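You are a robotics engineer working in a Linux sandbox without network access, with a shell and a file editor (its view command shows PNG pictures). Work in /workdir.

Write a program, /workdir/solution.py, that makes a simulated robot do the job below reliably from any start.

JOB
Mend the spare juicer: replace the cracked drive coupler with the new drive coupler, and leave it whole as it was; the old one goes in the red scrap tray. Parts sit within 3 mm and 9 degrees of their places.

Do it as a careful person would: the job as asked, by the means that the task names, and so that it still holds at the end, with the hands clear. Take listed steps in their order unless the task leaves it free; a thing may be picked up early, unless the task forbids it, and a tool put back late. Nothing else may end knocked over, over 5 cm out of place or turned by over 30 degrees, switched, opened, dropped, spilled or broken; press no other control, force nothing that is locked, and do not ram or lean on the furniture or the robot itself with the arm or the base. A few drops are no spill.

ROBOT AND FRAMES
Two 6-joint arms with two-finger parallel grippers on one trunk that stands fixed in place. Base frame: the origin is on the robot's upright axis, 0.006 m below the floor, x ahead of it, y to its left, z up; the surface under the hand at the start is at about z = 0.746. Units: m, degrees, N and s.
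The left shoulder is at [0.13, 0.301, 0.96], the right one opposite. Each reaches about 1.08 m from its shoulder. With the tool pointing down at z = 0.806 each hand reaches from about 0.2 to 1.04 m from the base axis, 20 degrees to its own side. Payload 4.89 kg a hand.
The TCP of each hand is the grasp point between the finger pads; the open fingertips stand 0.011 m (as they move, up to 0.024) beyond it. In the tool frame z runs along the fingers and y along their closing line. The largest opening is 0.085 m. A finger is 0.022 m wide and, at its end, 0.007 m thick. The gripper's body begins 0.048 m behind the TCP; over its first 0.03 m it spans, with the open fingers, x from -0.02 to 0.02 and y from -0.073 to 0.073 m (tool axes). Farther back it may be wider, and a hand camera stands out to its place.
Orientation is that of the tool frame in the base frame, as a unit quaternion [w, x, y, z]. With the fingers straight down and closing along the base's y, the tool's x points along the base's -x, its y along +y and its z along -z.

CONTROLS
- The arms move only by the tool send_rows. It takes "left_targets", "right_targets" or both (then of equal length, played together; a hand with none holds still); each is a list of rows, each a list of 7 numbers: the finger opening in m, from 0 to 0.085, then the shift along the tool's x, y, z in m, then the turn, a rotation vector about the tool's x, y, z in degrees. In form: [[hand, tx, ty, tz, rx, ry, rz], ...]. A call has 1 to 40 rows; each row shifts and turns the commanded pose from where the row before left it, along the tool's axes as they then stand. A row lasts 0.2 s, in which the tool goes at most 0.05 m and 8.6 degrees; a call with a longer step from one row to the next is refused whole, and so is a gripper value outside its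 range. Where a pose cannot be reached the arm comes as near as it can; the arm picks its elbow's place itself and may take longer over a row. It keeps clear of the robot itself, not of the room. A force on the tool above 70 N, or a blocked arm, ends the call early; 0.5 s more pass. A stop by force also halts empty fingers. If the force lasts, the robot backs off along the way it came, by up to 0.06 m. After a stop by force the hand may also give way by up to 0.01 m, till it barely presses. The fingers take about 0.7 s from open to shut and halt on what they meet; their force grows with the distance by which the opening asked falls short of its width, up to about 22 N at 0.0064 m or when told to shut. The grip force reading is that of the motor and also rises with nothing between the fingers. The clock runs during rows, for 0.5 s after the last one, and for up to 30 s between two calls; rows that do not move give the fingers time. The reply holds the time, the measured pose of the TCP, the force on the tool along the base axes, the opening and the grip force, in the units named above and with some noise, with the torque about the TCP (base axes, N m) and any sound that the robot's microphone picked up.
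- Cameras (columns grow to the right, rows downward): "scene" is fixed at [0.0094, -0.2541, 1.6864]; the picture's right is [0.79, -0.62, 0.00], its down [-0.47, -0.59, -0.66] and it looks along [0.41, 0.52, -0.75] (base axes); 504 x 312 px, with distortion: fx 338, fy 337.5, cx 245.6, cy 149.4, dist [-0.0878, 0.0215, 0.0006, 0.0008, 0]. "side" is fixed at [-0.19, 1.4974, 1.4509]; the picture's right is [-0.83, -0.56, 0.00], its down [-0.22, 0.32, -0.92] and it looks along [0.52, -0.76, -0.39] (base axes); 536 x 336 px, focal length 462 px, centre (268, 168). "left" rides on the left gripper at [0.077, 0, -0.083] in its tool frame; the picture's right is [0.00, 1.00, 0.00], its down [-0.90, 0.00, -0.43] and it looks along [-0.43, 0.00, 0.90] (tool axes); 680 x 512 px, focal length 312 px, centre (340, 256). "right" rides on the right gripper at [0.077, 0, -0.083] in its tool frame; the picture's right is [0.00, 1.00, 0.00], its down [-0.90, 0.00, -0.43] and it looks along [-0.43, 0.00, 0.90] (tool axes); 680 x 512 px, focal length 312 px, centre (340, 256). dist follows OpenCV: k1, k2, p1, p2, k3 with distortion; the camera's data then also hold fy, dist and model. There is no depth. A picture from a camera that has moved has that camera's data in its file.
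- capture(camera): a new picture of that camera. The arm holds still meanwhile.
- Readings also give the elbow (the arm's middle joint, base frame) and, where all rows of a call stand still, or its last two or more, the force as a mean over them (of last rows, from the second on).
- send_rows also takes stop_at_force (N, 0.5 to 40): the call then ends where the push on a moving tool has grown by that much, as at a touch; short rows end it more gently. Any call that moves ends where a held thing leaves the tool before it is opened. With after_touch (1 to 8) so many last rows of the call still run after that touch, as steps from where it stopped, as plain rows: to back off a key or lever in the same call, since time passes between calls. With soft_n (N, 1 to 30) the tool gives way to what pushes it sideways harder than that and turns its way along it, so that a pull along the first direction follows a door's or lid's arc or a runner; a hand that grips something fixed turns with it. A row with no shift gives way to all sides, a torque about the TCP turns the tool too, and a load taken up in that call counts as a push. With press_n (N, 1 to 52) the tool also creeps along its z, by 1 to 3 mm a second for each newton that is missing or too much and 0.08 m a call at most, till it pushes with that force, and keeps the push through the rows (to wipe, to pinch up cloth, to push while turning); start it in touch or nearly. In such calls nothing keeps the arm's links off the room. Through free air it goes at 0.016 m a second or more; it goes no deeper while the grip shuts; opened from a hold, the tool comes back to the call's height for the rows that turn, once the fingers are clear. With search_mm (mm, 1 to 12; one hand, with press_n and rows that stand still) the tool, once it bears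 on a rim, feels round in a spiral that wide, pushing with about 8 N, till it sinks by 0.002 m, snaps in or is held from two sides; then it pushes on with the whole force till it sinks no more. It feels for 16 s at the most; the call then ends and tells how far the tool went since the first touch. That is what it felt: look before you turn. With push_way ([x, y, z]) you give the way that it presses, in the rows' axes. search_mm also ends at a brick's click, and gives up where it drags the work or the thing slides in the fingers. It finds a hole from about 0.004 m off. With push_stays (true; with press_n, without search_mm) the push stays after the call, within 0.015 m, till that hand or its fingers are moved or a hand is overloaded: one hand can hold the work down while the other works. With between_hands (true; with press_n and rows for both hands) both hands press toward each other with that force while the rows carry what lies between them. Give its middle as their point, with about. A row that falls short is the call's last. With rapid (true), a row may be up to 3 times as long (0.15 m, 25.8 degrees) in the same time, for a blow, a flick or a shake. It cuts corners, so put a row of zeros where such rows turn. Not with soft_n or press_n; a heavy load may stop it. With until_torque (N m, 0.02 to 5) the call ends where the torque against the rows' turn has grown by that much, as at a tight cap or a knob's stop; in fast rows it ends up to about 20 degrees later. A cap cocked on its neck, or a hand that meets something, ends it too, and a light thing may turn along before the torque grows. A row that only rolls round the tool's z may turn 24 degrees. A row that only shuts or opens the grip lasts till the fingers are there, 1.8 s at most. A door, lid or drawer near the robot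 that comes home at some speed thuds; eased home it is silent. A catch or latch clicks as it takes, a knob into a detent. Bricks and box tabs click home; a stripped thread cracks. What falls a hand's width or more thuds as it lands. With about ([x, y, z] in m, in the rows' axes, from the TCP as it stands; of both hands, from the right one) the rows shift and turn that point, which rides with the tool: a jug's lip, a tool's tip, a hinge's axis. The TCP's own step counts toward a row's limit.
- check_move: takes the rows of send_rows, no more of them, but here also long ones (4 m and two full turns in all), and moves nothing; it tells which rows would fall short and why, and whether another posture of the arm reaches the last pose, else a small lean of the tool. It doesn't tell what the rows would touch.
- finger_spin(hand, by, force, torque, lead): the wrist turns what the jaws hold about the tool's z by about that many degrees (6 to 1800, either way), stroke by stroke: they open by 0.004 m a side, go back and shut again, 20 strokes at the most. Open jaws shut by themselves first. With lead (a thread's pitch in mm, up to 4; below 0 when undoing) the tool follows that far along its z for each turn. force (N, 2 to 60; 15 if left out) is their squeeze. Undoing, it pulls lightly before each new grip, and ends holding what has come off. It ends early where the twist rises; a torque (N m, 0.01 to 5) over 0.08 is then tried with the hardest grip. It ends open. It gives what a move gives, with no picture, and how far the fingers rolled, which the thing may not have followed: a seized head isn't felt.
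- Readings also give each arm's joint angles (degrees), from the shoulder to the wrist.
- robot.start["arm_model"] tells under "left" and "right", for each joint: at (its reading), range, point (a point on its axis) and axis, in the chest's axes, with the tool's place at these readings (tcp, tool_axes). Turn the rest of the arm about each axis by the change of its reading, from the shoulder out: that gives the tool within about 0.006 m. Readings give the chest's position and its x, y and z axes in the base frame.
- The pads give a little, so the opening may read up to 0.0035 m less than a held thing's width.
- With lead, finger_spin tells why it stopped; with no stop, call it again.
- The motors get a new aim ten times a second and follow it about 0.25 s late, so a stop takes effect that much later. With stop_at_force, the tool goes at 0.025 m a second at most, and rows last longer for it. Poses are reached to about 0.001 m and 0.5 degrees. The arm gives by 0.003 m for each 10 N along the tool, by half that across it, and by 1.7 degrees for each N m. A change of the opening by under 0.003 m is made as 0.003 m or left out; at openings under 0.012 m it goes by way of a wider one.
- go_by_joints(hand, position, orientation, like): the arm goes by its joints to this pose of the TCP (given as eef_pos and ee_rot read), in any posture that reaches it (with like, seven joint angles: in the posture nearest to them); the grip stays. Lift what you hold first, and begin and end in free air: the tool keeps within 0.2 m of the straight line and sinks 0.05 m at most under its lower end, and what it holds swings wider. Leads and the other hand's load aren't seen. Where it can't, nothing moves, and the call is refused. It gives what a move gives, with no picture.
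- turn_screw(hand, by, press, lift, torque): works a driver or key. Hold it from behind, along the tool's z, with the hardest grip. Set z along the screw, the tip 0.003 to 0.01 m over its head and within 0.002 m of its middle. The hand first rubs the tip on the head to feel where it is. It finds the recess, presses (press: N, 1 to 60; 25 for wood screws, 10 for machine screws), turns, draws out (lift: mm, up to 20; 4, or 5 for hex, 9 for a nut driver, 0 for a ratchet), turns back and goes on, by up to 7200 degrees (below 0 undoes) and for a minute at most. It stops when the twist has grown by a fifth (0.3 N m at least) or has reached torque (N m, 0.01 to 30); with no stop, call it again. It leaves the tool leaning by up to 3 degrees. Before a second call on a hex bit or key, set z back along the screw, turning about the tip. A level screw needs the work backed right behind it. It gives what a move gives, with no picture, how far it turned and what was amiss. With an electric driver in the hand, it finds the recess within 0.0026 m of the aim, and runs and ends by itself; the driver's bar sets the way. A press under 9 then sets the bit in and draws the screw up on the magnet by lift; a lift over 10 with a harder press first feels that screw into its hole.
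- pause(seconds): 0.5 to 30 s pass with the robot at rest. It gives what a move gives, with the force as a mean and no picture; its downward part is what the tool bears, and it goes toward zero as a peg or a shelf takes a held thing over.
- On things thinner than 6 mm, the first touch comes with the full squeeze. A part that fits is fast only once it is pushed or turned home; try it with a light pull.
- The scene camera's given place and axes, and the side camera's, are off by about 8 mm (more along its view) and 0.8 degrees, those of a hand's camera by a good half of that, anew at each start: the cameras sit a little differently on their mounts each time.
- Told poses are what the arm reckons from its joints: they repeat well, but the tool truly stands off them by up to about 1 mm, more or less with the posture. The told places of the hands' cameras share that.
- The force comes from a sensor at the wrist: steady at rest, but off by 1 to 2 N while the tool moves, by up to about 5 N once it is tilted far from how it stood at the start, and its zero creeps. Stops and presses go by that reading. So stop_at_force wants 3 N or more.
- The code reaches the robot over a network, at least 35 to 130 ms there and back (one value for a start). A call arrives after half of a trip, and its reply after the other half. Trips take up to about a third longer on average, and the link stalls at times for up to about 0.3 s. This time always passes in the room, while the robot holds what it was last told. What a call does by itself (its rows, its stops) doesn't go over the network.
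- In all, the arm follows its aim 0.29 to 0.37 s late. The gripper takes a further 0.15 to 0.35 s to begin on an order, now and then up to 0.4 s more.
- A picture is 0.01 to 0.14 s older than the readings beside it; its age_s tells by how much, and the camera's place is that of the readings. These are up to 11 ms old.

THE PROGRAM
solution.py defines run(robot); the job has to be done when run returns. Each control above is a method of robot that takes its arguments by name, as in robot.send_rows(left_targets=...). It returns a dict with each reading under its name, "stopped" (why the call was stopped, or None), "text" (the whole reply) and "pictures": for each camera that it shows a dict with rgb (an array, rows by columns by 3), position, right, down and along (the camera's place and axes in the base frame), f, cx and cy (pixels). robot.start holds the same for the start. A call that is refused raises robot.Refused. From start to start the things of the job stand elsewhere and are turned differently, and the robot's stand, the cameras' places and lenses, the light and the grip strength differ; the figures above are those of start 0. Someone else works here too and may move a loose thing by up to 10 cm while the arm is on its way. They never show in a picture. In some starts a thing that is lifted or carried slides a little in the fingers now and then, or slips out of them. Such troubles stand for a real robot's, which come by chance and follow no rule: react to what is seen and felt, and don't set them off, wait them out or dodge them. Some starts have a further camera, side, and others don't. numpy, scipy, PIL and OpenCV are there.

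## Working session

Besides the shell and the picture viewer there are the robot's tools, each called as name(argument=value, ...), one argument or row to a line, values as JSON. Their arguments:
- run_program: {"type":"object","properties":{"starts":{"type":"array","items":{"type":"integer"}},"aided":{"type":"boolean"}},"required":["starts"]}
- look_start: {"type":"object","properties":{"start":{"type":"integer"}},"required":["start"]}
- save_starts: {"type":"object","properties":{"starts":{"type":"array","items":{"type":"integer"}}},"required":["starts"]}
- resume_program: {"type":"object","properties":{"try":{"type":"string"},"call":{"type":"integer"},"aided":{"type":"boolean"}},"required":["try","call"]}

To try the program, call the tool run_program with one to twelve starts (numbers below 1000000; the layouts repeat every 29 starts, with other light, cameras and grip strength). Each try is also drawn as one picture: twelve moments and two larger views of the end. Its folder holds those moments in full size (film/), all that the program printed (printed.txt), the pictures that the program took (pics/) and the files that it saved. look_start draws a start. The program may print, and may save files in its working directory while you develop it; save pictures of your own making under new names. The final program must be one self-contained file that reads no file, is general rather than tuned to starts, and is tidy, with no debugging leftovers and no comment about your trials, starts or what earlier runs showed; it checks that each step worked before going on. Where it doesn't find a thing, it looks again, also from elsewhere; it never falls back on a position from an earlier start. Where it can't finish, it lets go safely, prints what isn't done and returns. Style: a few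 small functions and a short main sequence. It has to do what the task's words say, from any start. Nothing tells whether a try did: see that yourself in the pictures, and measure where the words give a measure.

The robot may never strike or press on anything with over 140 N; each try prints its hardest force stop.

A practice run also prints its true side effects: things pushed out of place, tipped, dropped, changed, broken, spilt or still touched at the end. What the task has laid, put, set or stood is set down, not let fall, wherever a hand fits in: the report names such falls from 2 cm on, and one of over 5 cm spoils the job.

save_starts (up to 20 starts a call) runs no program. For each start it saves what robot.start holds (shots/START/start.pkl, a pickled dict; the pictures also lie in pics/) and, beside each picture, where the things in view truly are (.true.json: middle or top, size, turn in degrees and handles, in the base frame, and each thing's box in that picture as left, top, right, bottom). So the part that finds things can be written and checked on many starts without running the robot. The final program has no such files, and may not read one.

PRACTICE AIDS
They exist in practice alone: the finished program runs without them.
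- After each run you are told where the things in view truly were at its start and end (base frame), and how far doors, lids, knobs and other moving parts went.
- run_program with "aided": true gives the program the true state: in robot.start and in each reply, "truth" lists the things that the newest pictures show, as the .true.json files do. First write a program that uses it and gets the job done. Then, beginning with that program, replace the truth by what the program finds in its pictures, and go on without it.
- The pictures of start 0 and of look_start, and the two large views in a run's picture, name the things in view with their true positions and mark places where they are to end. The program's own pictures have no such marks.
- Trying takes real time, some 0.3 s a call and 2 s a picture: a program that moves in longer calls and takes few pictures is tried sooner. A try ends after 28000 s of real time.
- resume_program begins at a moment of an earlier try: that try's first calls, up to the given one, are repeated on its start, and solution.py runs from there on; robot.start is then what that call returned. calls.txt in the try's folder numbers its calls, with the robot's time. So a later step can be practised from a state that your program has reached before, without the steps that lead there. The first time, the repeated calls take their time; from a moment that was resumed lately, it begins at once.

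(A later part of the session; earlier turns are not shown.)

```bash
cd /workdir && cmp solution.py final_043.py && echo same && diff -r src src_043 && echo srcsame; wc -l src/*; cat src/g_job.py
```

```text
same
srcsame
   69 src/a_geo.py
   53 src/b_shape.py
   45 src/c_parts.py
  264 src/d_view.py
  114 src/e_table.py
  116 src/f_arm.py
  519 src/g_job.py
   68 src/z_debug.py
 1248 total
# ---------------------------------------------------------------- handling the parts

TRIES = 7
OVERVIEWS = [(0.42, 0.4, 0), (0.42, 0.0, 0), (0.66, 0.0, 10), (0.75, 0.4, 10)]  # x, y, lean
CLOSE_UPS = [(90, 0), (0, 30), (-90, 0)]  # side, lean
RAMP = [-0.06, -0.04, -0.02, 0, 0, 0, -0.02, -0.04, -0.06]  # how a path climbs to a high point and leaves it


def nudges(twists):
    """Small shifts, in a spiral, and turns with which to feel for a seat."""
    for step, twist in product(range(8), twists):
        yield turn(z=137.5 * step) @ shift(0.0008 * step ** 0.5) @ turn(z=twist - 137.5 * step)


def overlaps(balls, obstacles):
    """For each ball that is over or under an obstacle, how far it would have to go aside, up or down to clear it."""
    z, radius = balls[:, 2:3], balls[:, 3:]
    aside = radius + obstacles[:, 2] + 0.01 - norm(balls[:, None, :2] - obstacles[:, :2], axis=2)
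    return np.array([aside, obstacles[:, 4] - z + radius, z + radius + 0.01 - obstacles[:, 3]])[:, aside > 0]


def crowding(balls, others):
    """By how much two sets of balls come too close to each other."""
    gaps = norm(balls[:, None, :3] - others[:, :3], axis=2) - balls[:, 3:] - others[:, 3]
    return np.maximum(0, 0.025 - gaps).sum()


class Mender:
    """The left hand looks and carries; the right one steadies the juicer."""

    def __init__(self, robot):
        self.robot, self.left, self.right = robot, Arm(robot, 'left'), Arm(robot, 'right')
        self.table, self.stack = Table(), list(WHOLE)
        self.held, self.in_hand = None, None

    # ------------------------------------------------------------ getting about

    def bulk(self, arm, hand):
        """Balls round the arm and its load with the hand there, and by how much that overtaxes it."""
        balls, strain = arm.limbs(hand)
        if self.held and arm is self.left:
            load, radius = hand @ self.in_hand, SHAPES[self.held].radius * self.table.scale
            balls = np.vstack([balls, [*load[:2, 3], self.table.span(self.held, load)[0] + radius, radius]])
        return balls, strain

    def trouble(self, arm, hands, target=None):
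        """For each pose of the hand, how far it is out of reach or in the way of things other than the target.

        Only to get at a target may it go under something.
        """
        obstacles = self.table.obstacles(but=self.held)
        if target is not None:
            obstacles = obstacles[norm(obstacles[:, :2] - target[:2], axis=1) > np.minimum(obstacles[:, 2], 0.06)]
        found = []
        for hand in hands:
            balls, strain = self.bulk(arm, hand)
            aside, up, down = overlaps(balls, obstacles)
            ways_out = [3 * aside, up] if target is None else [3 * aside, up, 3 * down]
            found.append(3 * strain + np.min(ways_out, axis=0).max(initial=0))
        return np.array(found)

    def best(self, options, target=None):
        """Of (pose, cost) pairs for the left hand, the cheapest pose; a leaning one has to be free and in reach."""
        hands, costs = zip(*options)
        trouble = self.trouble(self.left, hands, target)
        for index in np.argsort(costs + 300 * trouble):
            lean = tilt(hands[index])
            if lean < 7 or (lean < 25 or trouble[index] < 0.01) and self.left.reaches(hands[index]):
                return hands[index]
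        raise Missed('there is no room for the hand')

    def rise(self, arm, hand):
        """How far the hand has to go up from there for the arm and its load to be over everything."""
        return overlaps(self.bulk(arm, hand)[0], self.table.obstacles(but=self.held))[1].max()

    def route(self, arm, goal, radius=2):
        """A path to goal, or above it, that swings within this radius and leads over all that stands on the way."""
        stops = [arm.hand(), arm.drawn_in(arm.hand(), radius), arm.drawn_in(goal, radius), goal]
        path = stops[:1] + [pose for a, b in pairwise(stops) if (a != b).any() for pose in arm.between(a, b, 0.035)]
        needs = [pose[2, 3] + self.rise(arm, pose) + 0.02 for pose in path]
        heights = ndimage.grey_dilation(needs, structure=RAMP, mode='nearest')
        return [shift(z=max(0, height - pose[2, 3])) @ pose for pose, height in zip(path, heights)]

    def travel(self, arm, goal):
        """Go to goal over the top of what stands on the way, but round what is very tall."""
        ceiling = max(arm.hand()[2, 3], goal[2, 3], self.table.level + 0.3) + 0.04
        routes = (self.route(arm, goal, radius) for radius in np.arange(1, 0.3, -0.04))
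        low = (path for path in routes if all(pose[2, 3] < ceiling and arm.limbs(pose)[1] < 0.015 for pose in path))
        path = next(low, None) or self.route(arm, goal)
        if self.rise(arm, goal) < 0:
            return arm.move(*path, goal)
        if arm.follow(path, 0.04) or arm.feel(goal, 6):
            raise Missed('the hand met something')

    # ------------------------------------------------------------ looking

    def picture(self):
        picture = self.robot.capture(camera='left')['pictures']['left']
        return View(picture, self.left.hand(), self.left.read('opening'))

    def look(self, point, height, angle=None, lean=0):
        """A picture from about this height over a point, with the camera on the side that angle gives."""
        self.left.grip = 0 if self.held else OPEN
        over = self.left.facing(point)
        side = 0 if angle is None else angle - yaw(over)
        options = []
        for more, off, back in product(range(-24, 50, 8), (0, 45, -45, 90, -90, 180), (0, 0.04, 0.1, 0.2)):
            hand = over @ turn(y=lean + more) @ turn(z=side + off) @ shift(z=height + back)
            options.append((hand, abs(more) / 30 + abs(off) / 60 + back * 10))
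        self.travel(self.left, self.best(options))
        return self.picture()

    def overviews(self, aside=0):
        for x, y, lean in OVERVIEWS:
            self.travel(self.left, shift(x, y + aside, 1.21) @ turn(z=180) @ turn(y=lean))
            yield self.picture()

    def around(self, point):
        """Pictures of the table round a point, then of all of it."""
        point = np.r_[point[:2], self.table.level]
        for height, angle in ((0.26, 0), (0.3, 100), (0.3, -100)):
            yield self.look(point, height, yaw(self.left.facing(point)) + angle)
        yield from self.overviews()

    def survey(self):
        """Find the juicer, the tray, the new coupler and the free parts of the table."""
        self.stand_by()
        tried = np.zeros((0, 3))
        for aside in (0, 0.08, -0.04, 0.14, 0.04):
            table = self.table = Table()
            far = list(self.overviews(aside))
            guesses = [guess for guess in table.spot_juicer(far) if sum(norm(tried - guess[:3, 3], axis=1) < 0.05) < 2]
            if not guesses:
                continue
            table.poses, tried = {'strainer': guesses[0]}, np.vstack([tried, guesses[0][:3, 3]])
            top = tried[-1] + (0, 0, 0.095)
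            with suppress(Missed):
                near = [self.look(top, 0.06, yaw(self.left.facing(top)) + angle, lean) for angle, lean in CLOSE_UPS]
                if table.calibrate(near, far):
                    table.chart(far + near)
                    any(map(table.find_tray, far))
                    return self.search('new', chain(far, self.around(top)), top, 1)
        raise Failed('the juicer was not found')

    def recognise(self, view, names, span=0.02):
        """Fit the parts to a picture, near where they are thought to be; tell whether they are there."""
        table, first = self.table, names[0]
        last = table.poses[first]
        square = first in COUPLERS and tilt(last) < 45
        angles = range(-40, 50, 10) if square else range(-30, 31, 2) if span > 0.02 else (0,)
        guess = shift(*last[:3, 3]) @ turn(z=yaw(last)) if tilt(last) < 6 else last
        turned = [guess @ turn(z=angle) for angle in angles]
        guesses = [guess] + table.rank([view], names, turned, offsets(span, 0.002))[:2]
        if first == 'base':
            there = table.choose([view], names, guesses, [0.005, 0.005, 0, 0, 0, 2]) > SURE
        else:
            score, pose = table.choose([view], names, guesses, [0.005, 0.005, 0.001, 0, 0, 5]), table.poses[first]
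            leaning = table.fit([view], names, [0.005, 0.005, 0.004, 8, 8, 5])
            if tilt(last) < 45 and leaning < score + 0.1:
                table.poses[first] = pose
            if square:
                quarters = round((yaw(table.poses['base']) - yaw(pose)) / 90)
                table.poses[first] = table.poses[first] @ turn(z=90 * quarters)
            there = max(score, leaning) > PARTS[first].sure
        if not there:
            table.place(names, last)
        return there

    def inspect(self, names):
        """Look at the parts from close by; tell whether they are there."""
        for _ in range(3):
            pose = self.table.poses[names[-1]]
            top = np.r_[self.table.middle(names[-1])[:2], self.table.summit(names)]
            if not self.recognise(self.look(top, 0.045, yaw(pose)), names):
                return False
            if norm(self.table.middle(names[-1])[:2] - top[:2]) < 0.015:
                return True
        return False

    def search(self, name, views, last, radius):
        """Find a part, standing or lying, on the juicer or on the table, in a widening circle round a point."""
        table, names, seat = self.table, [name], self.table.seat(name)
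        postures, perches = table.postures(name, FALLEN.get(name, ()), [table.level]), []
        if name in table.poses and norm(last[:2] - seat[:2, 3]) < 0.1:
            leans, floors = ASKEW if name in LOOSE else FALLEN[name], seat[2, 3] + np.arange(0, 0.025, 0.006)
            perches = [shift(*seat[:2, 3]) @ posture for posture in table.postures(name, leans, floors)]

        def among(guesses, enough):
            return table.choose(pair, names, guesses, [0.005, 0.005, 0.001, 2, 2, 10]) > enough and self.inspect(names)

        for count, pair in enumerate(pairwise(views)):
            if perches and name in LOOSE and among([seat], 0.75 * PARTS[name].sure):
                return
            circle = norm(GRID - last[:2], axis=2) < radius + 0.1 * count
            guesses = table.likely(pair, names, postures, 0.02, circle)[:10]
            if among(guesses + table.rank(pair, names, perches, offsets(0.039, 0.003))[:5], 0.3):
                return
        raise Failed(f'the {LABELS[name]} was not found')

    def locate_juicer(self):
        """Bring up to date where the juicer stands, with all that sits on it."""
        table = self.table
        fixed = {name: table.poses[name] for name in self.stack if name not in LOOSE}
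        if not self.inspect(self.stack):
            views = self.around(table.middle('base'))
            if not any(self.recognise(view, self.stack, 0.11) and self.inspect(self.stack) for view in views):
                raise Failed('the juicer was lost from sight')
        if 'bowl' in self.stack and norm((table.poses['base'] - fixed['base'])[:2, 3]) < PLAY:
            table.poses.update(fixed)

    def locate_tray(self):
        table = self.table
        if not any(map(table.find_tray, self.overviews() if table.tray is None else self.around(table.tray))):
            raise Failed('the scrap tray was not found')

    def locate(self, name, afresh):
        """Bring up to date where a part is."""
        last = self.table.middle(name)
        if name in self.stack or name == 'new':
            self.locate_juicer()
        if name not in self.stack and (afresh or not self.inspect([name])):
            self.search(name, self.around(last), last, 0.14)

    def confirm(self, name, pose, within=0.007):
        """Make sure that a part stands where it was put."""
        self.table.poses[name] = pose
        there, found = self.inspect([name]), self.table.poses[name]
        if not there or norm((found - pose)[:3, 3]) > within or tilt(found) > 5:
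            raise Missed('it did not stay where it was put')

    def check_hold(self, view):
        """See how the held part sits in the fingers; tell whether that could be made out."""
        if self.left.read('opening') < 0.4 * PARTS[self.held].width:
            raise Missed('it slipped out of the fingers')
        weight = -self.left.read('force')[2]
        if weight > 10:
            self.left.feel(shift(z=-0.15) @ view.hand, weight)
            self.release()
            raise Missed('the juicer came up with it')
        names, turns = [self.held], self.held in PERIODS
        guesses = [view.hand @ self.in_hand @ turn(z=angle) for angle in ((0, -10, 10) if turns else (0,))]
        guesses += self.table.rank([view], names, guesses, offsets(0.008, 0.001, np.arange(-0.01, 0.006, 0.001)))[:1]
        seen = self.table.choose([view], names, guesses, [0.002, 0.002, 0.003, 2, 2, 4 * turns]) > 0.27
        if seen:
            self.in_hand = inv(view.hand) @ self.table.poses[self.held]
        return seen

    # ------------------------------------------------------------ taking and putting down

    def grasps(self, name):
        """Ways to take a part where it is, as (pose of the hand, cost)."""
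        pose, part, scale = self.table.poses[name], PARTS[name], self.table.scale
        if tilt(pose) > 45:
            pose = pose @ turn(z=heading(-pose[2]))  # close level, however it has rolled
        radius, height = np.multiply(part.pinch, scale)
        sides = range(-180, 180, 30) if radius else (0, 90, -90, 180)
        for side, way, lean in product(sides, {radius, -radius}, (0, 30, -30) if radius else range(-120, 121, 10)):
            grasp = turn(z=side) @ shift(0, way, height) @ turn(y=lean) @ shift(z=fingertip(part.width * scale) - 0.011)
            if name != 'bowl' or grasp[0, 3] < 0.7 * radius:
                hand, askew = pose @ grasp, abs(side) / 200 + abs(lean) / 10 + 2 * (abs(lean) > 90)
                yield hand, askew + tilt(hand) ** 2 / 600 + norm(hand[:2, 3] - self.left.shoulder[:2])

    def reach_for(self, name):
        """Bring the left hand before a part, if it can so that it may seat it too; return where it grips."""
        table = self.table
        hands, costs = zip(*self.grasps(name))
        carry = shift(z=0.065) @ table.seat(name) @ inv(table.poses[name])
        costs += np.minimum(0.9, 100 * self.trouble(self.left, [carry @ hand for hand in hands], table.middle('base')))
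        hand = self.best(zip(hands, costs), table.middle(name))
        self.travel(self.left, hand @ shift(z=0.05))
        return hand

    def grip(self, name, approach):
        part = PARTS[name]
        self.left.grip = part.gap
        hand = approach(name)
        self.left.feel(hand, 6)
        if norm((self.left.hand() - hand)[:3, 3]) > 0.006:
            raise Missed('the fingers met something')
        self.left.fingers(0)
        if not 0.4 * part.width < self.left.read('opening') < part.width * self.table.scale + 0.01:
            raise Missed('the fingers did not get it')
        self.held, self.in_hand = name, inv(self.left.hand()) @ self.table.poses[name]
        self.stack = [other for other in self.stack if other != name]

    def pick(self, name):
        table, pose = self.table, self.table.poses[name]
        off_axis = norm((pose - table.poses['base'])[:2, 3])
        stuck = name in COUPLERS and off_axis < 0.006 and tilt(pose) < 10
        self.grip(name, self.steady if stuck else self.reach_for)
        rise = table.summit(self.stack) - table.span(name, pose)[0] + 0.02 if off_axis < 0.06 else 0.04
        self.left.move(shift(z=rise) @ self.left.hand(), step=0.008)
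        if stuck:
            self.left.move(shift(z=0.05) @ self.left.hand())
            self.stand_by()
        elif self.trouble(self.left, [self.left.hand()])[0] > 0.01:
            self.sidestep()

    def sidestep(self):
        """Take the hand and its load aside to where the way up is free, such as out from under the spout."""
        steps = [(turn(z=angle)[:2, 0] * way, way) for way, angle in product(np.arange(7) / 100, range(0, 360, 30))]
        self.left.move(self.best((shift(*step) @ self.left.hand(), 20 * way) for step, way in steps), step=0.008)

    def two_handed(self, name):
        """Ways for the left hand to take a coupler while the right one is on the juicer's collar, with their costs."""
        collar = self.right.facing(apply(self.table.poses['base'], COLLAR * self.table.scale))
        hands = [hand for hand, _ in self.grasps(name) if tilt(hand) < 8]
        troubles = self.trouble(self.left, hands, collar[:, 3])
        for swing, lean in product(range(-45, 46, 15), (50, 58)):
            hold = collar @ turn(z=swing) @ shift(0.002, 0, 0.009) @ turn(y=lean) @ shift(z=fingertip(self.right.grip))
            holds = [hold, hold @ shift(z=0.14)]
            balls = np.vstack([self.right.limbs(pose)[0] for pose in holds])
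            cost = 300 * self.trouble(self.right, holds, collar[:, 3]).max() + abs(swing) / 100
            for hand, trouble in zip(hands, troubles):
                yield hand, hold, cost + 300 * trouble + 30 * crowding(self.left.limbs(hand)[0], balls)

    def steady(self, name):
        """Bring the left hand over a coupler and hold the juicer down with the right one; return where it grips."""
        self.right.grip = 0.052 * self.table.scale
        hand, hold, _ = min(self.two_handed(name), key=lambda option: option[2])
        self.travel(self.left, hand @ shift(z=0.1))
        self.travel(self.right, shift(z=0.02) @ hold @ shift(z=0.14))
        self.right.move(shift(z=0.012) @ hold, step=0.015)
        if not self.right.feel(shift(z=-0.012) @ hold):
            raise Missed('the right hand did not find the juicer')
        self.right.press(42, 3, push_stays=True)
        return hand

    def stand_by(self):
        """Take the right hand out of the left one's way."""
        if tilt(self.right.hand()) > 30:
            if self.right.read('force')[2] > 15:
                self.right.press(2, 2)
            self.right.move(shift(z=0.015) @ self.right.hand(), step=0.008)
            self.right.move(self.right.hand() @ shift(z=0.14), step=0.02)
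        self.travel(self.right, self.right.facing(self.right.shoulder + (0.3, -0.2, 0.24)))

    def lower(self, hand):
        """Lower the held part until it bears on something."""
        width = self.left.read('opening')
        self.left.feel(hand)
        if self.left.read('opening') < 0.8 * width - 0.001:
            raise Missed('it slipped in the fingers')

    def release(self):
        self.table.poses[self.held] = self.left.hand() @ self.in_hand
        self.left.fingers(PARTS[self.held].gap)
        self.held = None
        self.left.move(self.left.hand() @ shift(z=0.05), step=0.012)

    def set_down(self, spots, floor):
        """Stand the held part on the best of these (spot, cost) pairs."""
        table, name, options = self.table, self.held, []
        askew = tilt(self.in_hand)
        leans = np.arange(0, max(31, askew - 40), 10) if name in FALLEN else (0,)  # it rights itself when let go
        for (spot, cost), off, lean in product(spots, range(-180, 180, 45), leans):
            turned = turn(z=yaw(table.poses['base']) + off)
            x, y = lean * unit(-(turned @ inv(self.in_hand))[:2, 2] if askew > 40 else self.left.shoulder[:2] - spot)
            pose = table.rest(name, shift(*spot) @ turn(-y, x) @ turned, floor)
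            options.append((pose @ inv(self.in_hand), cost + abs(off) / 45 + lean / 5))
        hands, costs = zip(*options)
        costs += 300 * np.array([self.left.limbs(shift(z=0.08) @ hand)[1] for hand in hands])
        hand = self.best(zip(hands, costs), table.tray if floor > table.level else None)
        self.travel(self.left, shift(z=0.07) @ hand)
        known = self.check_hold(self.picture())
        self.lower(shift(z=-0.014) @ hand)
        pose = self.left.hand() @ self.in_hand
        if known and abs(table.span(name, pose)[0] - floor) > 0.011:
            table.bare &= norm(GRID - pose[:2, 3], axis=2) > 0.04
            raise Missed('it did not come down on a free spot')
        self.release()
        self.confirm(name, shift(*pose[:2, 3], floor) @ turn(z=yaw(pose)), within=0.03)

    def park(self):
        """Stand the held part on a free spot near the juicer, with room to work at both."""
        spots, room = self.table.room_for(self.held)
        reach, apart = (norm(spots - point[:2], axis=1) for point in (self.left.shoulder, self.table.middle('base')))
        lacks = [0.5 * (0.12 - room), 5 * (0.06 - room), 500 * (0.02 - room), abs(apart - 0.26),
                 20 * (abs(reach - 0.57) - 0.2), 20 * (0.32 - spots[:, 0])]
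        costs = np.maximum(0, lacks).sum(0)
        self.set_down([(spots[index], costs[index]) for index in np.argsort(costs)[:80]], self.table.level)

    def scrap(self):
        """Stand the cracked coupler in the tray."""
        self.locate_tray()
        self.set_down([(self.table.tray, 0)], self.table.level + 0.004)
        self.locate_tray()
        if not self.table.in_tray('old'):
            raise Missed('it is not in the tray')

    def push_home(self, hand):
        """Lower the held part toward its seat; return by how much it stays short of it."""
        self.lower(shift(z=-0.006) @ hand)
        short = (self.left.hand() - hand)[2, 3]
        if self.held in COUPLERS and -0.005 < short < 0.028:
            for force, seconds in ((22, 3), (38, 3), (52, 8), (2, 2)):
                self.left.press(force, seconds)
            short = (self.left.hand() - hand)[2, 3]
            self.left.feel(shift(z=short) @ hand, 10)  # the push may have cocked it
            return max(0, short)
        return short

    def seat(self):
        """Put the held part on the juicer, feeling for the way in."""
        table, name, part = self.table, self.held, PARTS[self.held]
        guide = table.poses[part.guide] @ shift(z=SHAPES[part.guide].height)
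        angle = yaw(guide if name == 'cone' else table.poses['base'])
        goal = shift(*guide[:2, 3], table.level + part.seat * table.scale) @ turn(z=angle)
        above = clear = table.summit(self.stack) - goal[2, 3] + 0.015
        self.travel(self.left, shift(z=clear) @ goal @ inv(self.in_hand))
        for nudge in nudges(part.twists):
            view = self.picture()
            if not self.check_hold(view) or tilt(self.in_hand) > 8:
                break
            if name in ('new', 'cone') and table.match([view], self.stack) < SURE:
                break
            hand = goal @ nudge @ inv(self.in_hand)
            self.left.move(shift(z=above - 0.002) @ hand)
            short = self.push_home(hand)
            if short < -0.005:
                break
            if short < 0.003:
                self.release()
                self.confirm(name, goal)
                return self.settle(name, goal)
            above = min(clear, short + 0.025)
            self.left.move(shift(z=above) @ hand, step=0.008)
        self.left.move(shift(z=clear) @ self.left.hand(), step=0.008)
        self.park()
        self.check_juicer()
        raise Missed('it did not go in')

    def check_juicer(self):
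        """See where the juicer stands now; loose parts that have been knocked askew on it are fitted afresh."""
        self.locate_juicer()
        fitted = [name for name in self.stack if name in LOOSE]
        if fitted and self.table.askew(self.picture(), fitted):
            self.stack = [name for name in self.stack if name not in LOOSE]
            for name in reversed(fitted):
                self.bring(name, self.park)
            self.locate_juicer()
            for name in fitted:
                self.bring(name, self.seat)

    def settle(self, name, goal):
        """Line a seated part up with the juicer: the coupler may have moved it, the others slide in their play."""
        if name in COUPLERS:
            self.table.poses[name] = goal
            self.inspect(self.stack + [name])
            self.table.fit([self.picture()], [name], [0.002, 0.002, 0, 3, 3])  # the cone has to follow its lean
        for _ in range(2):
            pose = self.table.poses[name]
            way = (self.table.poses['base'] - pose)[:2, 3]
            if name in LOOSE and norm(way) > 0.0016:
                self.grip(name, self.reach_for)
                self.left.feel(shift(*way) @ self.left.hand())
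                self.release()
                self.confirm(name, shift(*way) @ pose)
        self.stack.append(name)

    def recover(self):
        """After a step that failed: let go of nothing that is held, and get both hands into free air."""
        self.left.send(np.zeros((8, 6)))
        if self.held and self.left.read('opening') < 0.4 * PARTS[self.held].width:
            self.table.poses[self.held] = self.table.rest(self.held, self.left.hand() @ self.in_hand, self.table.level)
            self.held = None
        if not self.held and self.left.grip == 0:
            self.left.fingers(min(OPEN, self.left.read('opening') + 0.02))
        self.left.follow([shift(z=0.06) @ self.left.hand()], 0.012)
        self.stand_by()

    def bring(self, name, put):
        """Take a part and put it somewhere; one that had fallen over is stood up first."""
        for attempt in range(TRIES):
            try:
                if not self.held:
                    self.locate(name, afresh=attempt > 0)
                    if put == self.scrap and self.table.in_tray(name):
                        return
                    self.pick(name)
                upright = self.check_hold(self.picture()) and tilt(self.in_hand) < 8
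                if upright or put != self.seat:
                    return put()
                self.park()
            except Missed as trouble:
                print(f'{LABELS[name]}: {trouble}; trying again')
                self.recover()
        raise Failed(f'the {LABELS[name]} could not be put in its place')

    def undone(self):
        steps = [f'fitting the {LABELS[name]}' for name in ['new'] + LOOSE if name not in self.stack]
        return steps if self.table.in_tray('old') else ['scrapping the cracked coupler'] + steps

    def withdraw(self):
        """Set down what is still held and take both hands clear."""
        with suppress(Exception):
            self.recover()
            if self.held:
                self.park()
        if self.held:
            self.left.feel(shift(z=self.table.level - self.left.hand()[2, 3]) @ self.left.hand())
            self.left.fingers(PARTS[self.held].gap)
        self.left.follow([shift(z=max(0, 1.1 - self.left.hand()[2, 3])) @ self.left.hand()], 0.03)


def run(robot):
    mender = Mender(robot)
    try:
        mender.survey()
        for name in reversed(LOOSE):
            mender.bring(name, mender.park)
        mender.bring('old', mender.scrap)
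        for name in ['new'] + LOOSE:
            mender.bring(name, mender.seat)
        mender.check_juicer()
        print('The juicer is mended.')
    except Exception as trouble:
        print(f'Stopped: {trouble}. Not done:', ', '.join(mender.undone()) or 'the last check')
    mender.withdraw()
```

```bash
cd /workdir && cat src/e_table.py; cat t61.py
```

```text
class Table(Scene):
    """The scene with the table top: what is bare, what stands tall on it and where the tray is."""

    def __init__(self):
        super().__init__()
        self.level, self.white, self.tray = 0.746, np.zeros(3), None
        self.top, self.bare, self.tall = (np.full(GRID.shape[:2], value) for value in (True, False, False))

    def flat(self, view, image, height=0.0):
        """An image laid out on the grid at this height over the table; nan where the view doesn't reach."""
        points = np.dstack([GRID, np.full(GRID.shape[:2], self.level + height)])
        cells = sample(image, self.project(view, points))
        cells[~self.in_view(view, points) | (unit(view.told[:3, 3] - points)[..., 2] < 0.5)] = np.nan
        return cells

    def coloured(self, logs, colour):
        r, g, b = np.moveaxis(logs - self.white, -1, 0)
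        return {'white': (b + g > 1) & (r - b < 0.35), 'light': (b + g > 0.55) & (r - b < 0.35), 'blue': b - r > 0.3,
                'warm': (r - b > 0.3) & (g - b > 0.1), 'red': (r - g > 0.15) & (g - b < r - g)}[colour]

    def mostly(self, logs, colour):
        """The cells that have this colour in most of the views that show them."""
        return self.coloured(logs, colour).sum(0) > np.isfinite(logs[..., 0]).sum(0) / 2

    def chart(self, views):
        """Tell the bare table by its being smooth and of the colour that surrounds the juicer."""
        self.level, apart = self.poses['base'][2, 3], norm(GRID - self.poses['base'][:2, 3], axis=2)
        ring, cells = abs(apart - 0.13) < 0.03, []
        for view in views:
            slope = np.hypot(cv2.Sobel(view.log, -1, 1, 0), cv2.Sobel(view.log, -1, 0, 1)).max(2) / 8
            image = np.dstack([view.log, cv2.dilate(slope, None)])
            cells.append(self.flat(view, image))
            cells[-1][self.behind(view, 'base', 1.3) | self.behind(view, 'strainer', 1.3)] = np.nan
        logs, slopes = np.array(cells)[..., :3], np.array(cells)[..., 3]
        hues = logs - logs.mean(3, keepdims=True)
        self.white = np.nanmedian(hues[:, ring], axis=(0, 1))
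        plain = np.zeros_like(ring)
        for like in (norm(hues - self.white, axis=3) < 0.13) & (slopes < 0.06) & (logs.mean(3) < 0.5):
            like = ndimage.binary_opening(like, iterations=2)
            plain |= ndimage.binary_propagation(depth_in(like) > 0.06, mask=like)
        labels = ndimage.label(plain)[0]
        self.bare = labels == np.bincount(labels[ring & plain], minlength=1).argmax()
        hull = cv2.convexHull(cv2.findNonZero(np.uint8(self.bare)))
        self.top = cv2.fillConvexPoly(np.uint8(self.bare), hull, 1) > 0
        taken = ~self.bare & (apart > 0.1) & (self.top | self.mostly(logs, 'white') & (depth_in(~self.top) < 0.15))
        broad = depth_in(depth_in(~taken) < 0.015) > 0.075
        self.tall = (depth_in(~broad) < 0.095) & ~self.bare & (apart > 0.1)

    def behind(self, view, name, size):
        """The cells that are hidden from the view by a ball round this part, so many times as wide as it."""
        eye, points = view.told[:3, 3], np.dstack([GRID, np.full(GRID.shape[:2], self.level)])
        apart = norm(np.cross(unit(points - eye), self.middle(name) - eye), axis=2)
        return apart < size * SHAPES[name].radius * self.scale

    def find_tray(self, view):
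        """The tray is a red rectangle on the table."""
        red = self.coloured(self.flat(view, view.log, 0.02), 'red') & self.top
        red = ndimage.binary_opening(ndimage.binary_fill_holes(red), iterations=2)
        for outline in cv2.findContours(np.uint8(red), cv2.RETR_EXTERNAL, cv2.CHAIN_APPROX_NONE)[0]:
            middle, sides, _ = cv2.minAreaRect(outline)
            middle = GRID[0, 0] + np.flip(middle) * CELL
            if (0.075 < min(sides) * CELL and max(sides) * CELL < 0.2 and norm(middle - self.middle('bowl')[:2]) > 0.11
                    and cv2.contourArea(outline) > 0.8 * np.prod(sides)):
                self.tray, self.tall = middle, self.tall & (norm(GRID - middle, axis=2) > 0.13)
                return True
        return False

    def in_tray(self, name):
        return self.tray is not None and norm(self.middle(name)[:2] - self.tray) < 0.04

    def obstacles(self, but=None):
        """Upright cylinders (x, y, radius, bottom, top) round the table and all that stands on it."""
        found = [(0, 0, 9, 0, self.level)]
        found += [(*cell, 0.01, 0, self.level + 0.31) for cell in GRID[::4, ::4][self.tall[::4, ::4]]]
        if self.tray is not None:
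            found.append((*self.tray, 0.095, 0, self.level + 0.035))
        for name, pose in self.poses.items():
            if name != but:
                radius = 0.035 if tilt(pose) > 45 else SHAPES[name].profile[:, 0].max()
                found.append((*self.middle(name)[:2], radius * self.scale, 0, self.span(name, pose)[1]))
                if name == 'bowl':
                    x, y, z = apply(pose, SPOUT * self.scale)
                    found.append((x, y, 0.018, pose[2, 3], z))
        return np.array(found)

    def room_for(self, name):
        """Spots all over the grid, and how much free table there would be round this part at each."""
        room = depth_in(self.bare)
        for x, y, radius in self.obstacles(but=name)[1:, :3]:
            room = np.minimum(room, norm(GRID - (x, y), axis=2) - radius)
        return GRID[::6, ::6].reshape(-1, 2), room[::6, ::6].ravel() - SHAPES[name].radius * self.scale

    def likely(self, views, names, postures, height, where=True):
        """Poses in which the parts may be, the likeliest first, wherever the table shows their colour."""
        logs = np.array([self.flat(view, view.log, height) for view in views])
        for (view, cells), name in product(zip(views, logs), set(self.poses) - set(names)):
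            cells[self.behind(view, name, 1.05)] = np.nan
        votes = ndimage.binary_erosion(self.mostly(logs, PARTS[names[0]].colour)) & self.top & ~self.tall & where
        tiles = np.unique(np.round(GRID[votes] / 0.06), axis=0) * 0.06
        guesses = [shift(*tile) @ posture for tile, posture in product(tiles, postures)]
        poses = self.rank(views, names, guesses, offsets(0.036, 0.004))
        return [pose for pose in poses if norm(GRID[votes] - pose[:2, 3], axis=1).min() < 0.03]

    def spot_juicer(self, views):
        """Poses in which the strainer may be, first those with the likeliest juicer round it."""
        def likeness(strainer):
            self.assemble(strainer)
            return self.match(views, WHOLE, offsets(0.015, 0.003, np.linspace(-0.02, 0.02, 5)), blur=2, doubt=300).max()

        height = PARTS['strainer'].seat * self.scale
        guesses = self.likely(views, ['strainer'], [shift(z=self.level + height)], height)
        return sorted(guesses[:12], key=likeness, reverse=True)


from off import *
np.set_printoptions(precision=0)
st=pickle.load(open(glob.glob('shots/*/start.pkl')[0],'rb'))
class R: start=st
vw,im,t=unaided('044_start4016'); m=Mender(R); m.table=t; t.poses.pop('cover'); ims=[]
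for pair,close in (((55,56),57),((85,87),88),((87,89),90),((58,60),61),((60,64),65)):
    ps=[vw(i) for i in pair]; g=t.likely(ps,['cone'],t.postures('cone',FALLEN['cone'],[t.level]),0.02)[:10]
    s=t.choose(ps,['cone'],g,[.005,.005,.001,2,2,10]); print(pair,'%.2f'%s,t.middle('cone')*1e3,'tilt %.0f head %.0f'%(tilt(t.poses['cone']),heading(t.poses['cone'][:,2])),end=' -> ')
    sc=[]; f=Table.fit
    def fit(*a,**k): r=f(t,*a,**k); sc.append((r,t.poses['cone'])); return r
    t.fit=fit; v=vw(close); ok=m.recognise(v,['cone']); del t.fit; t.poses['cone']=sc[-1][1]
    print(ok,*['%.2f'%r for r,_ in sc],t.middle('cone')*1e3,'tilt %.0f head %.0f'%(tilt(t.poses['cone']),heading(t.poses['cone'][:,2])))
    ims.append(draw(t,v,im(close),['cone'],330,30))
sheet(ims,5)
```

```bash
cd /workdir && cat src/a_geo.py src/c_parts.py src/d_view.py
```

```text
"""Mend the spare juicer: take it apart, swap the drive coupler and build it up again."""
from collections import namedtuple
from contextlib import suppress
from itertools import chain, pairwise, product

import cv2
import numpy as np
from numpy.linalg import inv, norm
from scipy import ndimage
from scipy.optimize import least_squares
from scipy.spatial.transform import Rotation


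class Failed(Exception):
    """The job cannot go on."""


class Missed(Exception):
    """A step did not work and may be tried again."""


# ---------------------------------------------------------------- poses (4 x 4; metres, degrees)

def shift(x=0.0, y=0.0, z=0.0):
    pose = np.eye(4)
    pose[:3, 3] = x, y, z
    return pose


def turn(x=0.0, y=0.0, z=0.0):
    pose = np.eye(4)
    pose[:3, :3] = cv2.Rodrigues(np.radians([x, y, z]))[0]
    return pose


def apply(pose, points):
    return points @ pose[:3, :3].T + pose[:3, 3]


def unit(vectors):
    return vectors / (norm(vectors, axis=-1, keepdims=True) + 1e-12)


def wrap(angle, period=360):
    return (angle + period / 2) % period - period / 2


def heading(vector):
    return np.degrees(np.arctan2(vector[1], vector[0]))


def tilt(pose):
    return np.degrees(np.arccos(np.clip(pose[2, 2], -1, 1)))


def split(pose):
    """A pose as x, y, z, its lean about the base's x and y, and its yaw."""
    lean = tilt(pose) * unit(np.array([-pose[1, 2], pose[0, 2]]))
    return np.r_[pose[:3, 3], lean, heading((turn(*-lean) @ pose)[:, 0])]


def join(values):
    return shift(*values[:3]) @ turn(*values[3:5]) @ turn(z=values[5])


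def yaw(pose):
    return split(pose)[5]


class Reamer(Shape):
    """A dome with twelve ribs on a round rim; their feet draw a star."""

    def __init__(self, profile):
        super().__init__(profile)
        (r, self.rim), a = self.profile[3], np.linspace(0, 2 * np.pi, 97)
        star = np.c_[r * self.ribs(a) * np.cos(a), r * self.ribs(a) * np.sin(a), self.rim + 0 * a]
        self.straight = [np.c_[(star[1:] + star[:-1]) / 2, unit(np.diff(star, axis=0))]]

    def ribs(self, angle):
        return 1 - 0.155 * np.sin(6 * angle) ** 2

    def holds(self, points):
        x, y, z = np.moveaxis(points, -1, 0)
        size = np.where(z > self.rim, self.ribs(np.arctan2(y, x)) + 0.02, 1)
        return super().holds(np.stack([x / size, y / size, z], -1))


@SHAPES@

# seat: height of its foot on the juicer; guide: the part whose top centres it; twists: turns to try if it
# doesn't go in; sure: how well its edges have to match; pinch: radius and height at which the pads
# take it; width: what they take; gap: their opening on the way there.
Part = namedtuple('Part', 'seat guide twists colour sure pinch width gap')
PARTS = {
    'old': Part(0.0936, 'base', (0,), 'warm', 0.42, (0, 0.044), 0.015, 0.036),
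    'new': Part(0.0936, 'base', (0, 3, -3), 'blue', 0.42, (0, 0.037), 0.015, 0.036),
    'bowl': Part(0.0936, 'base', (0, 1.3, -1.3), 'warm', 0.52, (0.0638, 0.037), 0.005, 0.03),
    'strainer': Part(0.1321, 'bowl', (0,), 'light', 0.52, (0.0584, 0.031), 0.004, 0.028),
    'cone': Part(0.1376, 'new', (0, 30, -30), 'light', 0.32, (0, 0.016), 0.05, 0.075),
    'cover': Part(0.1505, 'strainer', (0,), 'light', 0.38, (0, 0.064), 0.024, 0.05),
}
PERIODS = {'bowl': 360, 'cone': 30}  # the turn after which it looks the same
FALLEN = {'old': (76, 102, 126), 'new': (102,), 'cone': (103, 121)}  # its tilts when it lies or leans
ASKEW = (15, 35, 55)  # the tilts of a loose part that is caught on the juicer
SPOUT = np.array([0.08, 0, 0.026])  # the top of the bowl's spout
COLLAR = np.array([0, 0, 0.1012])  # the top of the ring round the coupler's seat
SURE = 0.3  # how well the edges of the juicer have to match
PLAY = 0.003  # how far the loose parts can shift on the juicer
LOOSE = ['bowl', 'strainer', 'cone', 'cover']
WHOLE = ['base', 'old'] + LOOSE
COUPLERS = ['old', 'new']
LABELS = {'base': 'juicer', 'old': 'cracked coupler', 'new': 'new coupler', **{name: name for name in LOOSE}}


# ---------------------------------------------------------------- seeing

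CELL = 0.005
GRID = np.dstack(np.mgrid[0.1:1.35:CELL, -0.6:1.1:CELL])
NO_OFFSET = np.zeros((1, 3))


def fingertip(opening):
    """How far the fingertips stand beyond the TCP."""
    return np.interp(opening, [0, 0.03, 0.05, 0.07, 0.085], [0.024, 0.0235, 0.0205, 0.016, 0.011])


def offsets(span, step, heights=(0,)):
    steps = np.arange(-span, span + step / 2, step)
    return np.array(list(product(steps, steps, heights)))


def sample(image, pixels):
    return cv2.remap(image, np.float32(pixels), None, cv2.INTER_LINEAR)


def depth_in(cells):
    """How far each cell lies inside a region of the grid."""
    return ndimage.distance_transform_edt(cells) * CELL


class View:
    """A picture of the left hand's camera."""

    def __init__(self, picture, hand, opening):
        self.told = shift(*picture['position'])
        self.told[:3, :3] = np.transpose([picture['right'], picture['down'], picture['along']])
        self.focal, self.centre = picture['f'], np.array([picture['cx'], picture['cy']]) - 0.5
        self.hand, self.opening = hand, opening
        rgb = np.float32(picture['rgb'])
        self.tone = cv2.GaussianBlur(np.sqrt(rgb + 20), (0, 0), 0.8)
        self.log = np.log(cv2.GaussianBlur(rgb, (0, 0), 1.2) + 12)
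        grey = (np.ptp(self.log, axis=2) < 0.35) & (rgb.mean(2) > 35)
        self.log -= np.percentile(self.log[grey].mean(1), 25)
        slope = (cv2.Sobel(self.tone, -1, 1, 0) + 1j * cv2.Sobel(self.tone, -1, 0, 1)) / 8
        doubled = (slope ** 2).sum(2)
        doubled /= abs(doubled) + 0.15
        glare = ndimage.binary_erosion(rgb.min(2) > 240)
        grain = np.dstack([doubled.real, doubled.imag, np.float32(1 - glare / 2)])
        self.grain = {blur: cv2.GaussianBlur(grain, (0, 0), blur) for blur in (0.5, 2)}

    def in_fingers(self, points):
        x, y, z = np.moveaxis(apply(inv(self.hand), points), -1, 0)
        back, out = z + fingertip(self.opening), abs(y) - self.opening / 2
        return ((back > -0.002) & (abs(x) < 0.013 + 0.15 * back) & (out < 0.011 + 0.7 * back)
                & (out > -0.001 - np.maximum(back - 0.045, 0)))

    def nearest_edges(self, pixels, normals, reach):
        """Offset along each normal to the likeliest edge of the picture, and its weight."""
        steps = np.arange(-reach - 1.5, reach + 1.6, 0.5)
        line = sample(self.tone, pixels[:, None] + steps[:, None] * normals[:, None])
        slope = norm(line[:, 2:] - line[:, :-2], axis=2)
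        before, peak, after = slope[:, :-2], slope[:, 1:-1], slope[:, 2:]
        offset = steps[2:-2] + 0.25 * (after - before) / (abs(2 * peak - before - after) + 1e-6)
        weight = (peak > before) * (peak >= after) * peak ** 2 / (peak ** 2 + 0.3)
        best = np.arange(len(pixels)), (weight * np.exp(-(steps[2:-2] / reach) ** 2)).argmax(1)
        return offset[best], weight[best]


class Scene:
    """Where the parts are thought to be, how big they are and how the camera sits on its mount."""

    def __init__(self):
        self.poses, self.scale, self.mount = {}, 1.04, np.eye(4)

    def middle(self, name):
        return apply(self.poses[name], np.array([0, 0, SHAPES[name].height * self.scale / 2]))

    def span(self, name, pose):
        """Lowest and highest z of a part in this pose."""
        r, z = SHAPES[name].hull.T * self.scale
        z, r = pose[2, 3] + z * pose[2, 2], r * norm(pose[:2, 2])
        return min(z - r), max(z + r)

    def summit(self, names):
        return max(self.span(name, self.poses[name])[1] for name in names)

    def seat(self, name):
        return self.poses['base'] @ shift(z=PARTS[name].seat * self.scale)

    def rest(self, name, pose, floor):
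        return shift(z=floor - self.span(name, pose)[0]) @ pose

    def postures(self, name, leans, floors):
        """A part at the origin, upright or leaning so much in any direction, on each of these floors."""
        poses = [turn(z=yaw(self.poses['base']) + angle) for angle in ((0, 30, 60) if name in COUPLERS else (0,))]
        poses += [turn(z=angle) @ turn(y=lean) @ shift(z=-0.025) for angle, lean in product(range(0, 360, 15), leans)]
        return [self.rest(name, pose, floor) for pose, floor in product(poses, floors)]

    def place(self, names, pose):
        """Give the first part this pose; the others go with it."""
        motion = pose @ inv(self.poses.setdefault(names[0], pose))
        self.poses.update({name: motion @ self.poses[name] for name in names})

    def project(self, view, points):
        local = apply(inv(view.told @ self.mount), points)
        return view.centre + view.focal * local[..., :2] / np.maximum(local[..., 2:], 0.001)

    def in_view(self, view, points):
        """Which points lie in the picture and not behind a finger."""
        eye = (view.told @ self.mount)[:3, 3]
        seen = (abs(self.project(view, points) - view.centre) < view.centre - 6).all(-1)
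        rays = points[seen][:, None] - eye
        ways = np.minimum(np.arange(0.06, 0.16, 0.007)[:, None] / norm(rays, axis=2, keepdims=True), 1)
        seen[seen] = ~view.in_fingers(eye + rays * ways).any(1)
        return seen

    def visible(self, view, points, owner):
        """Which points of a part are hidden by nothing; the cover is clear."""
        eye = (view.told @ self.mount)[:3, 3]
        seen = self.in_view(view, points)
        for name, pose in self.poses.items():
            if (name == owner or name != 'cover') and norm((pose - self.poses[owner])[:2, 3]) < 0.15:
                start, end = (apply(inv(pose), p) / self.scale for p in (points[seen, None], eye))
                rays = start + unit(end - start) * np.arange(0.0015, 0.13, 0.002)[:, None]
                seen[seen] = ~SHAPES[name].holds(rays).any(1)
        return seen

    def edges(self, view, names):
        """The visible edges of these parts, each as two close points in the base frame."""
        found = []
        for name in names:
            pose = self.poses[name]
            points, along = SHAPES[name].edges((inv(pose) @ view.told @ self.mount)[:3, 3] / self.scale)
            pairs = apply(pose, np.stack([points, points + 0.001 * along]) * self.scale)
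            found.append(pairs[:, self.visible(view, pairs[0], name)])
        return np.concatenate(found, 1)

    def trace(self, view, edges):
        """Pixels and normals of edges in the picture."""
        pixels, ahead = self.project(view, edges)
        return pixels, unit(ahead - pixels)[..., ::-1] * (1, -1)

    def match(self, views, names, shifts=NO_OFFSET, blur=0.5, doubt=20):
        """How well the parts' edges agree with the pictures (up to 1), for each shift; doubt favours many edges."""
        total, count = np.zeros(len(shifts)), doubt
        for view in views:
            edges = self.edges(view, names)
            if edges.size:
                pixels, normals = self.trace(view, edges[:, None] + shifts[:, None])
                grain = sample(view.grain[blur], pixels)
                u, v = np.moveaxis(normals, -1, 0)
                total += (grain[..., 0] * (u * u - v * v) + grain[..., 1] * 2 * u * v).sum(1)
                count += grain[..., 2].sum(1)
        return total / count

    def rank(self, views, names, guesses, shifts):
        """Each guessed pose at its best shift, the likeliest first."""
        found = []
        for guess in guesses:
            self.place(names, guess)
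            scores = self.match(views, names, shifts, blur=2)
            found.append((scores.max(), shift(*shifts[scores.argmax()]) @ guess))
        return [pose for _, pose in sorted(found, key=lambda pair: -pair[0])]

    def fit(self, views, names, freedom, reaches=(5, 3, 2, 2)):
        """Move the parts as one until their edges lie on those of the pictures; tell how well they do.

        freedom holds the expected errors of x, y, z and of the turns about the part's axes; then,
        for a calibration, those of the scale and of the camera's mount.
        """
        freedom = np.r_[freedom, np.zeros(13 - len(freedom))]
        poses, scale, mount = dict(self.poses), self.scale, self.mount
        pivot = poses[names[0]] @ shift(z=SHAPES[names[0]].height / 2)
        freedom[5] *= len(SHAPES[names[0]].straight) > 0

        def adopt(guess):
            change = np.zeros(13)
            change[freedom > 0] = guess * freedom[freedom > 0]
            grow = np.diag([1 + change[6]] * 3 + [1])
            motion = shift(*change[:3]) @ pivot @ turn(*change[3:6]) @ grow @ inv(pivot)
            self.poses.update({name: motion @ poses[name] @ inv(grow) for name in names})
            self.scale, self.mount = scale * grow[0, 0], mount @ shift(*change[7:10]) @ turn(*change[10:])
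            return motion

        def errors(guess):
            motion = adopt(guess)
            misses = [weight * np.arcsinh(2 * ((self.project(view, apply(motion, points)) - seen) * normals).sum(1))
                      for view, points, seen, normals, weight in pairs]
            return np.concatenate([*misses, 2 * guess])

        guess = np.zeros(np.count_nonzero(freedom))
        for reach in reaches:
            back, pairs = inv(adopt(guess)), []
            for view in views:
                edges = self.edges(view, names)
                if edges.size:
                    pixels, normals = self.trace(view, edges)
                    offset, weight = view.nearest_edges(pixels, normals, reach)
                    pairs.append((view, apply(back, edges[0]), pixels + offset[:, None] * normals, normals, weight))
            guess = least_squares(errors, guess, max_nfev=8).x
        adopt(guess)
        return self.match(views, names)[0]

    def choose(self, views, names, guesses, freedom):
        """Fit the parts from each of these poses and keep the best; tell how good that is."""
        found = [(0, self.poses.get(names[0], shift()))]
        for guess in guesses:
            self.place(names, guess)
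            found.append((self.fit(views, names, freedom), self.poses[names[0]]))
        score, pose = max(found, key=lambda pair: pair[0])
        self.place(names, pose)
        if names[0] in PERIODS:
            self.find_turn(views, names[0])
            score = self.fit(views, names, freedom)
        return score

    def calibrate(self, near, far):
        """From pictures of the whole juicer: its pose and size, and the camera's place on its mount."""
        rough, names = self.poses['strainer'], ['strainer', 'cover', 'bowl']
        rows, values = [np.diag([0, 0, 0, 0.2, 0.2, 0.2, 0.04])], [np.zeros(7)]
        self.assemble(rough)
        for view in near:
            guesses = [shift(z=z) @ rough for z in np.arange(-0.04, 0.041, 0.004)]
            self.choose([view], names, self.rank([view], names, guesses, offsets(0.036, 0.002))[:3], [0.01] * 3)
            seen = self.poses['strainer'][:3, 3]
            rows.append(np.c_[np.eye(3), -view.told[:3, :3], view.told[:3, 3] - seen])
            values.append(seen)
        answer = np.linalg.lstsq(np.vstack(rows), np.concatenate(values), rcond=None)[0]
        self.mount, self.scale = shift(*answer[3:6]), self.scale * (1 + answer[6])
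        self.assemble(shift(*answer[:3]))
        freedom = [0.01] * 3 + [0, 0, 5, 0.03] + [0.01] * 3 + [0.6] * 3
        self.fit(near + far, WHOLE, freedom)
        self.find_turn(near, 'bowl')
        self.assemble(shift(*self.poses['strainer'][:3, 3]) @ turn(z=yaw(self.poses['bowl'])))
        for _ in range(6):
            scale, score = self.scale, self.fit(near + far, WHOLE, freedom)
            if abs(self.scale - scale) < 0.002:
                break
        return score > 0.38 and all(self.match([view], WHOLE) > 0.3 for view in near) and 0.88 < self.scale < 1.2

    def find_turn(self, views, name):
        """Turn a part to where the pictures show its spout or its ribs, if they do."""
        def score(angle, doubt=300 * len(views)):
            self.poses[name] = last @ turn(z=angle)
            return self.match(views, [name], doubt=doubt)[0]

        last, period, best = self.poses[name], PERIODS[name], 0
        for steps in (np.arange(period), np.arange(-15, 15, 0.3)):
            best = max(wrap(best + steps, period), key=score)
        better = score(best, 1000) > score(0, 1000) + 0.008 and score(best, 20) > score(0, 20) + 0.03
        self.poses[name] = last @ turn(z=best) if better else last

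    def askew(self, view, names):
        """Tell whether these loose parts lean on the juicer or the spout has left its place."""
        poses = dict(self.poses)
        seen = self.choose([view], names, [poses['bowl']], [0.005, 0.005, 0.004, 8, 8, 5]) > 0.35
        off = split(inv(self.seat('bowl')) @ self.poses['bowl'])
        if seen and (norm(off[3:5]) > 2.5 or abs(off[5]) > 20):
            return True
        self.poses = poses
        return False

    def assemble(self, strainer):
        """The whole juicer round a strainer in this pose."""
        self.poses = {'base': strainer @ shift(z=-PARTS['strainer'].seat * self.scale)}
        self.poses.update({name: self.seat(name) for name in WHOLE[1:]})
```

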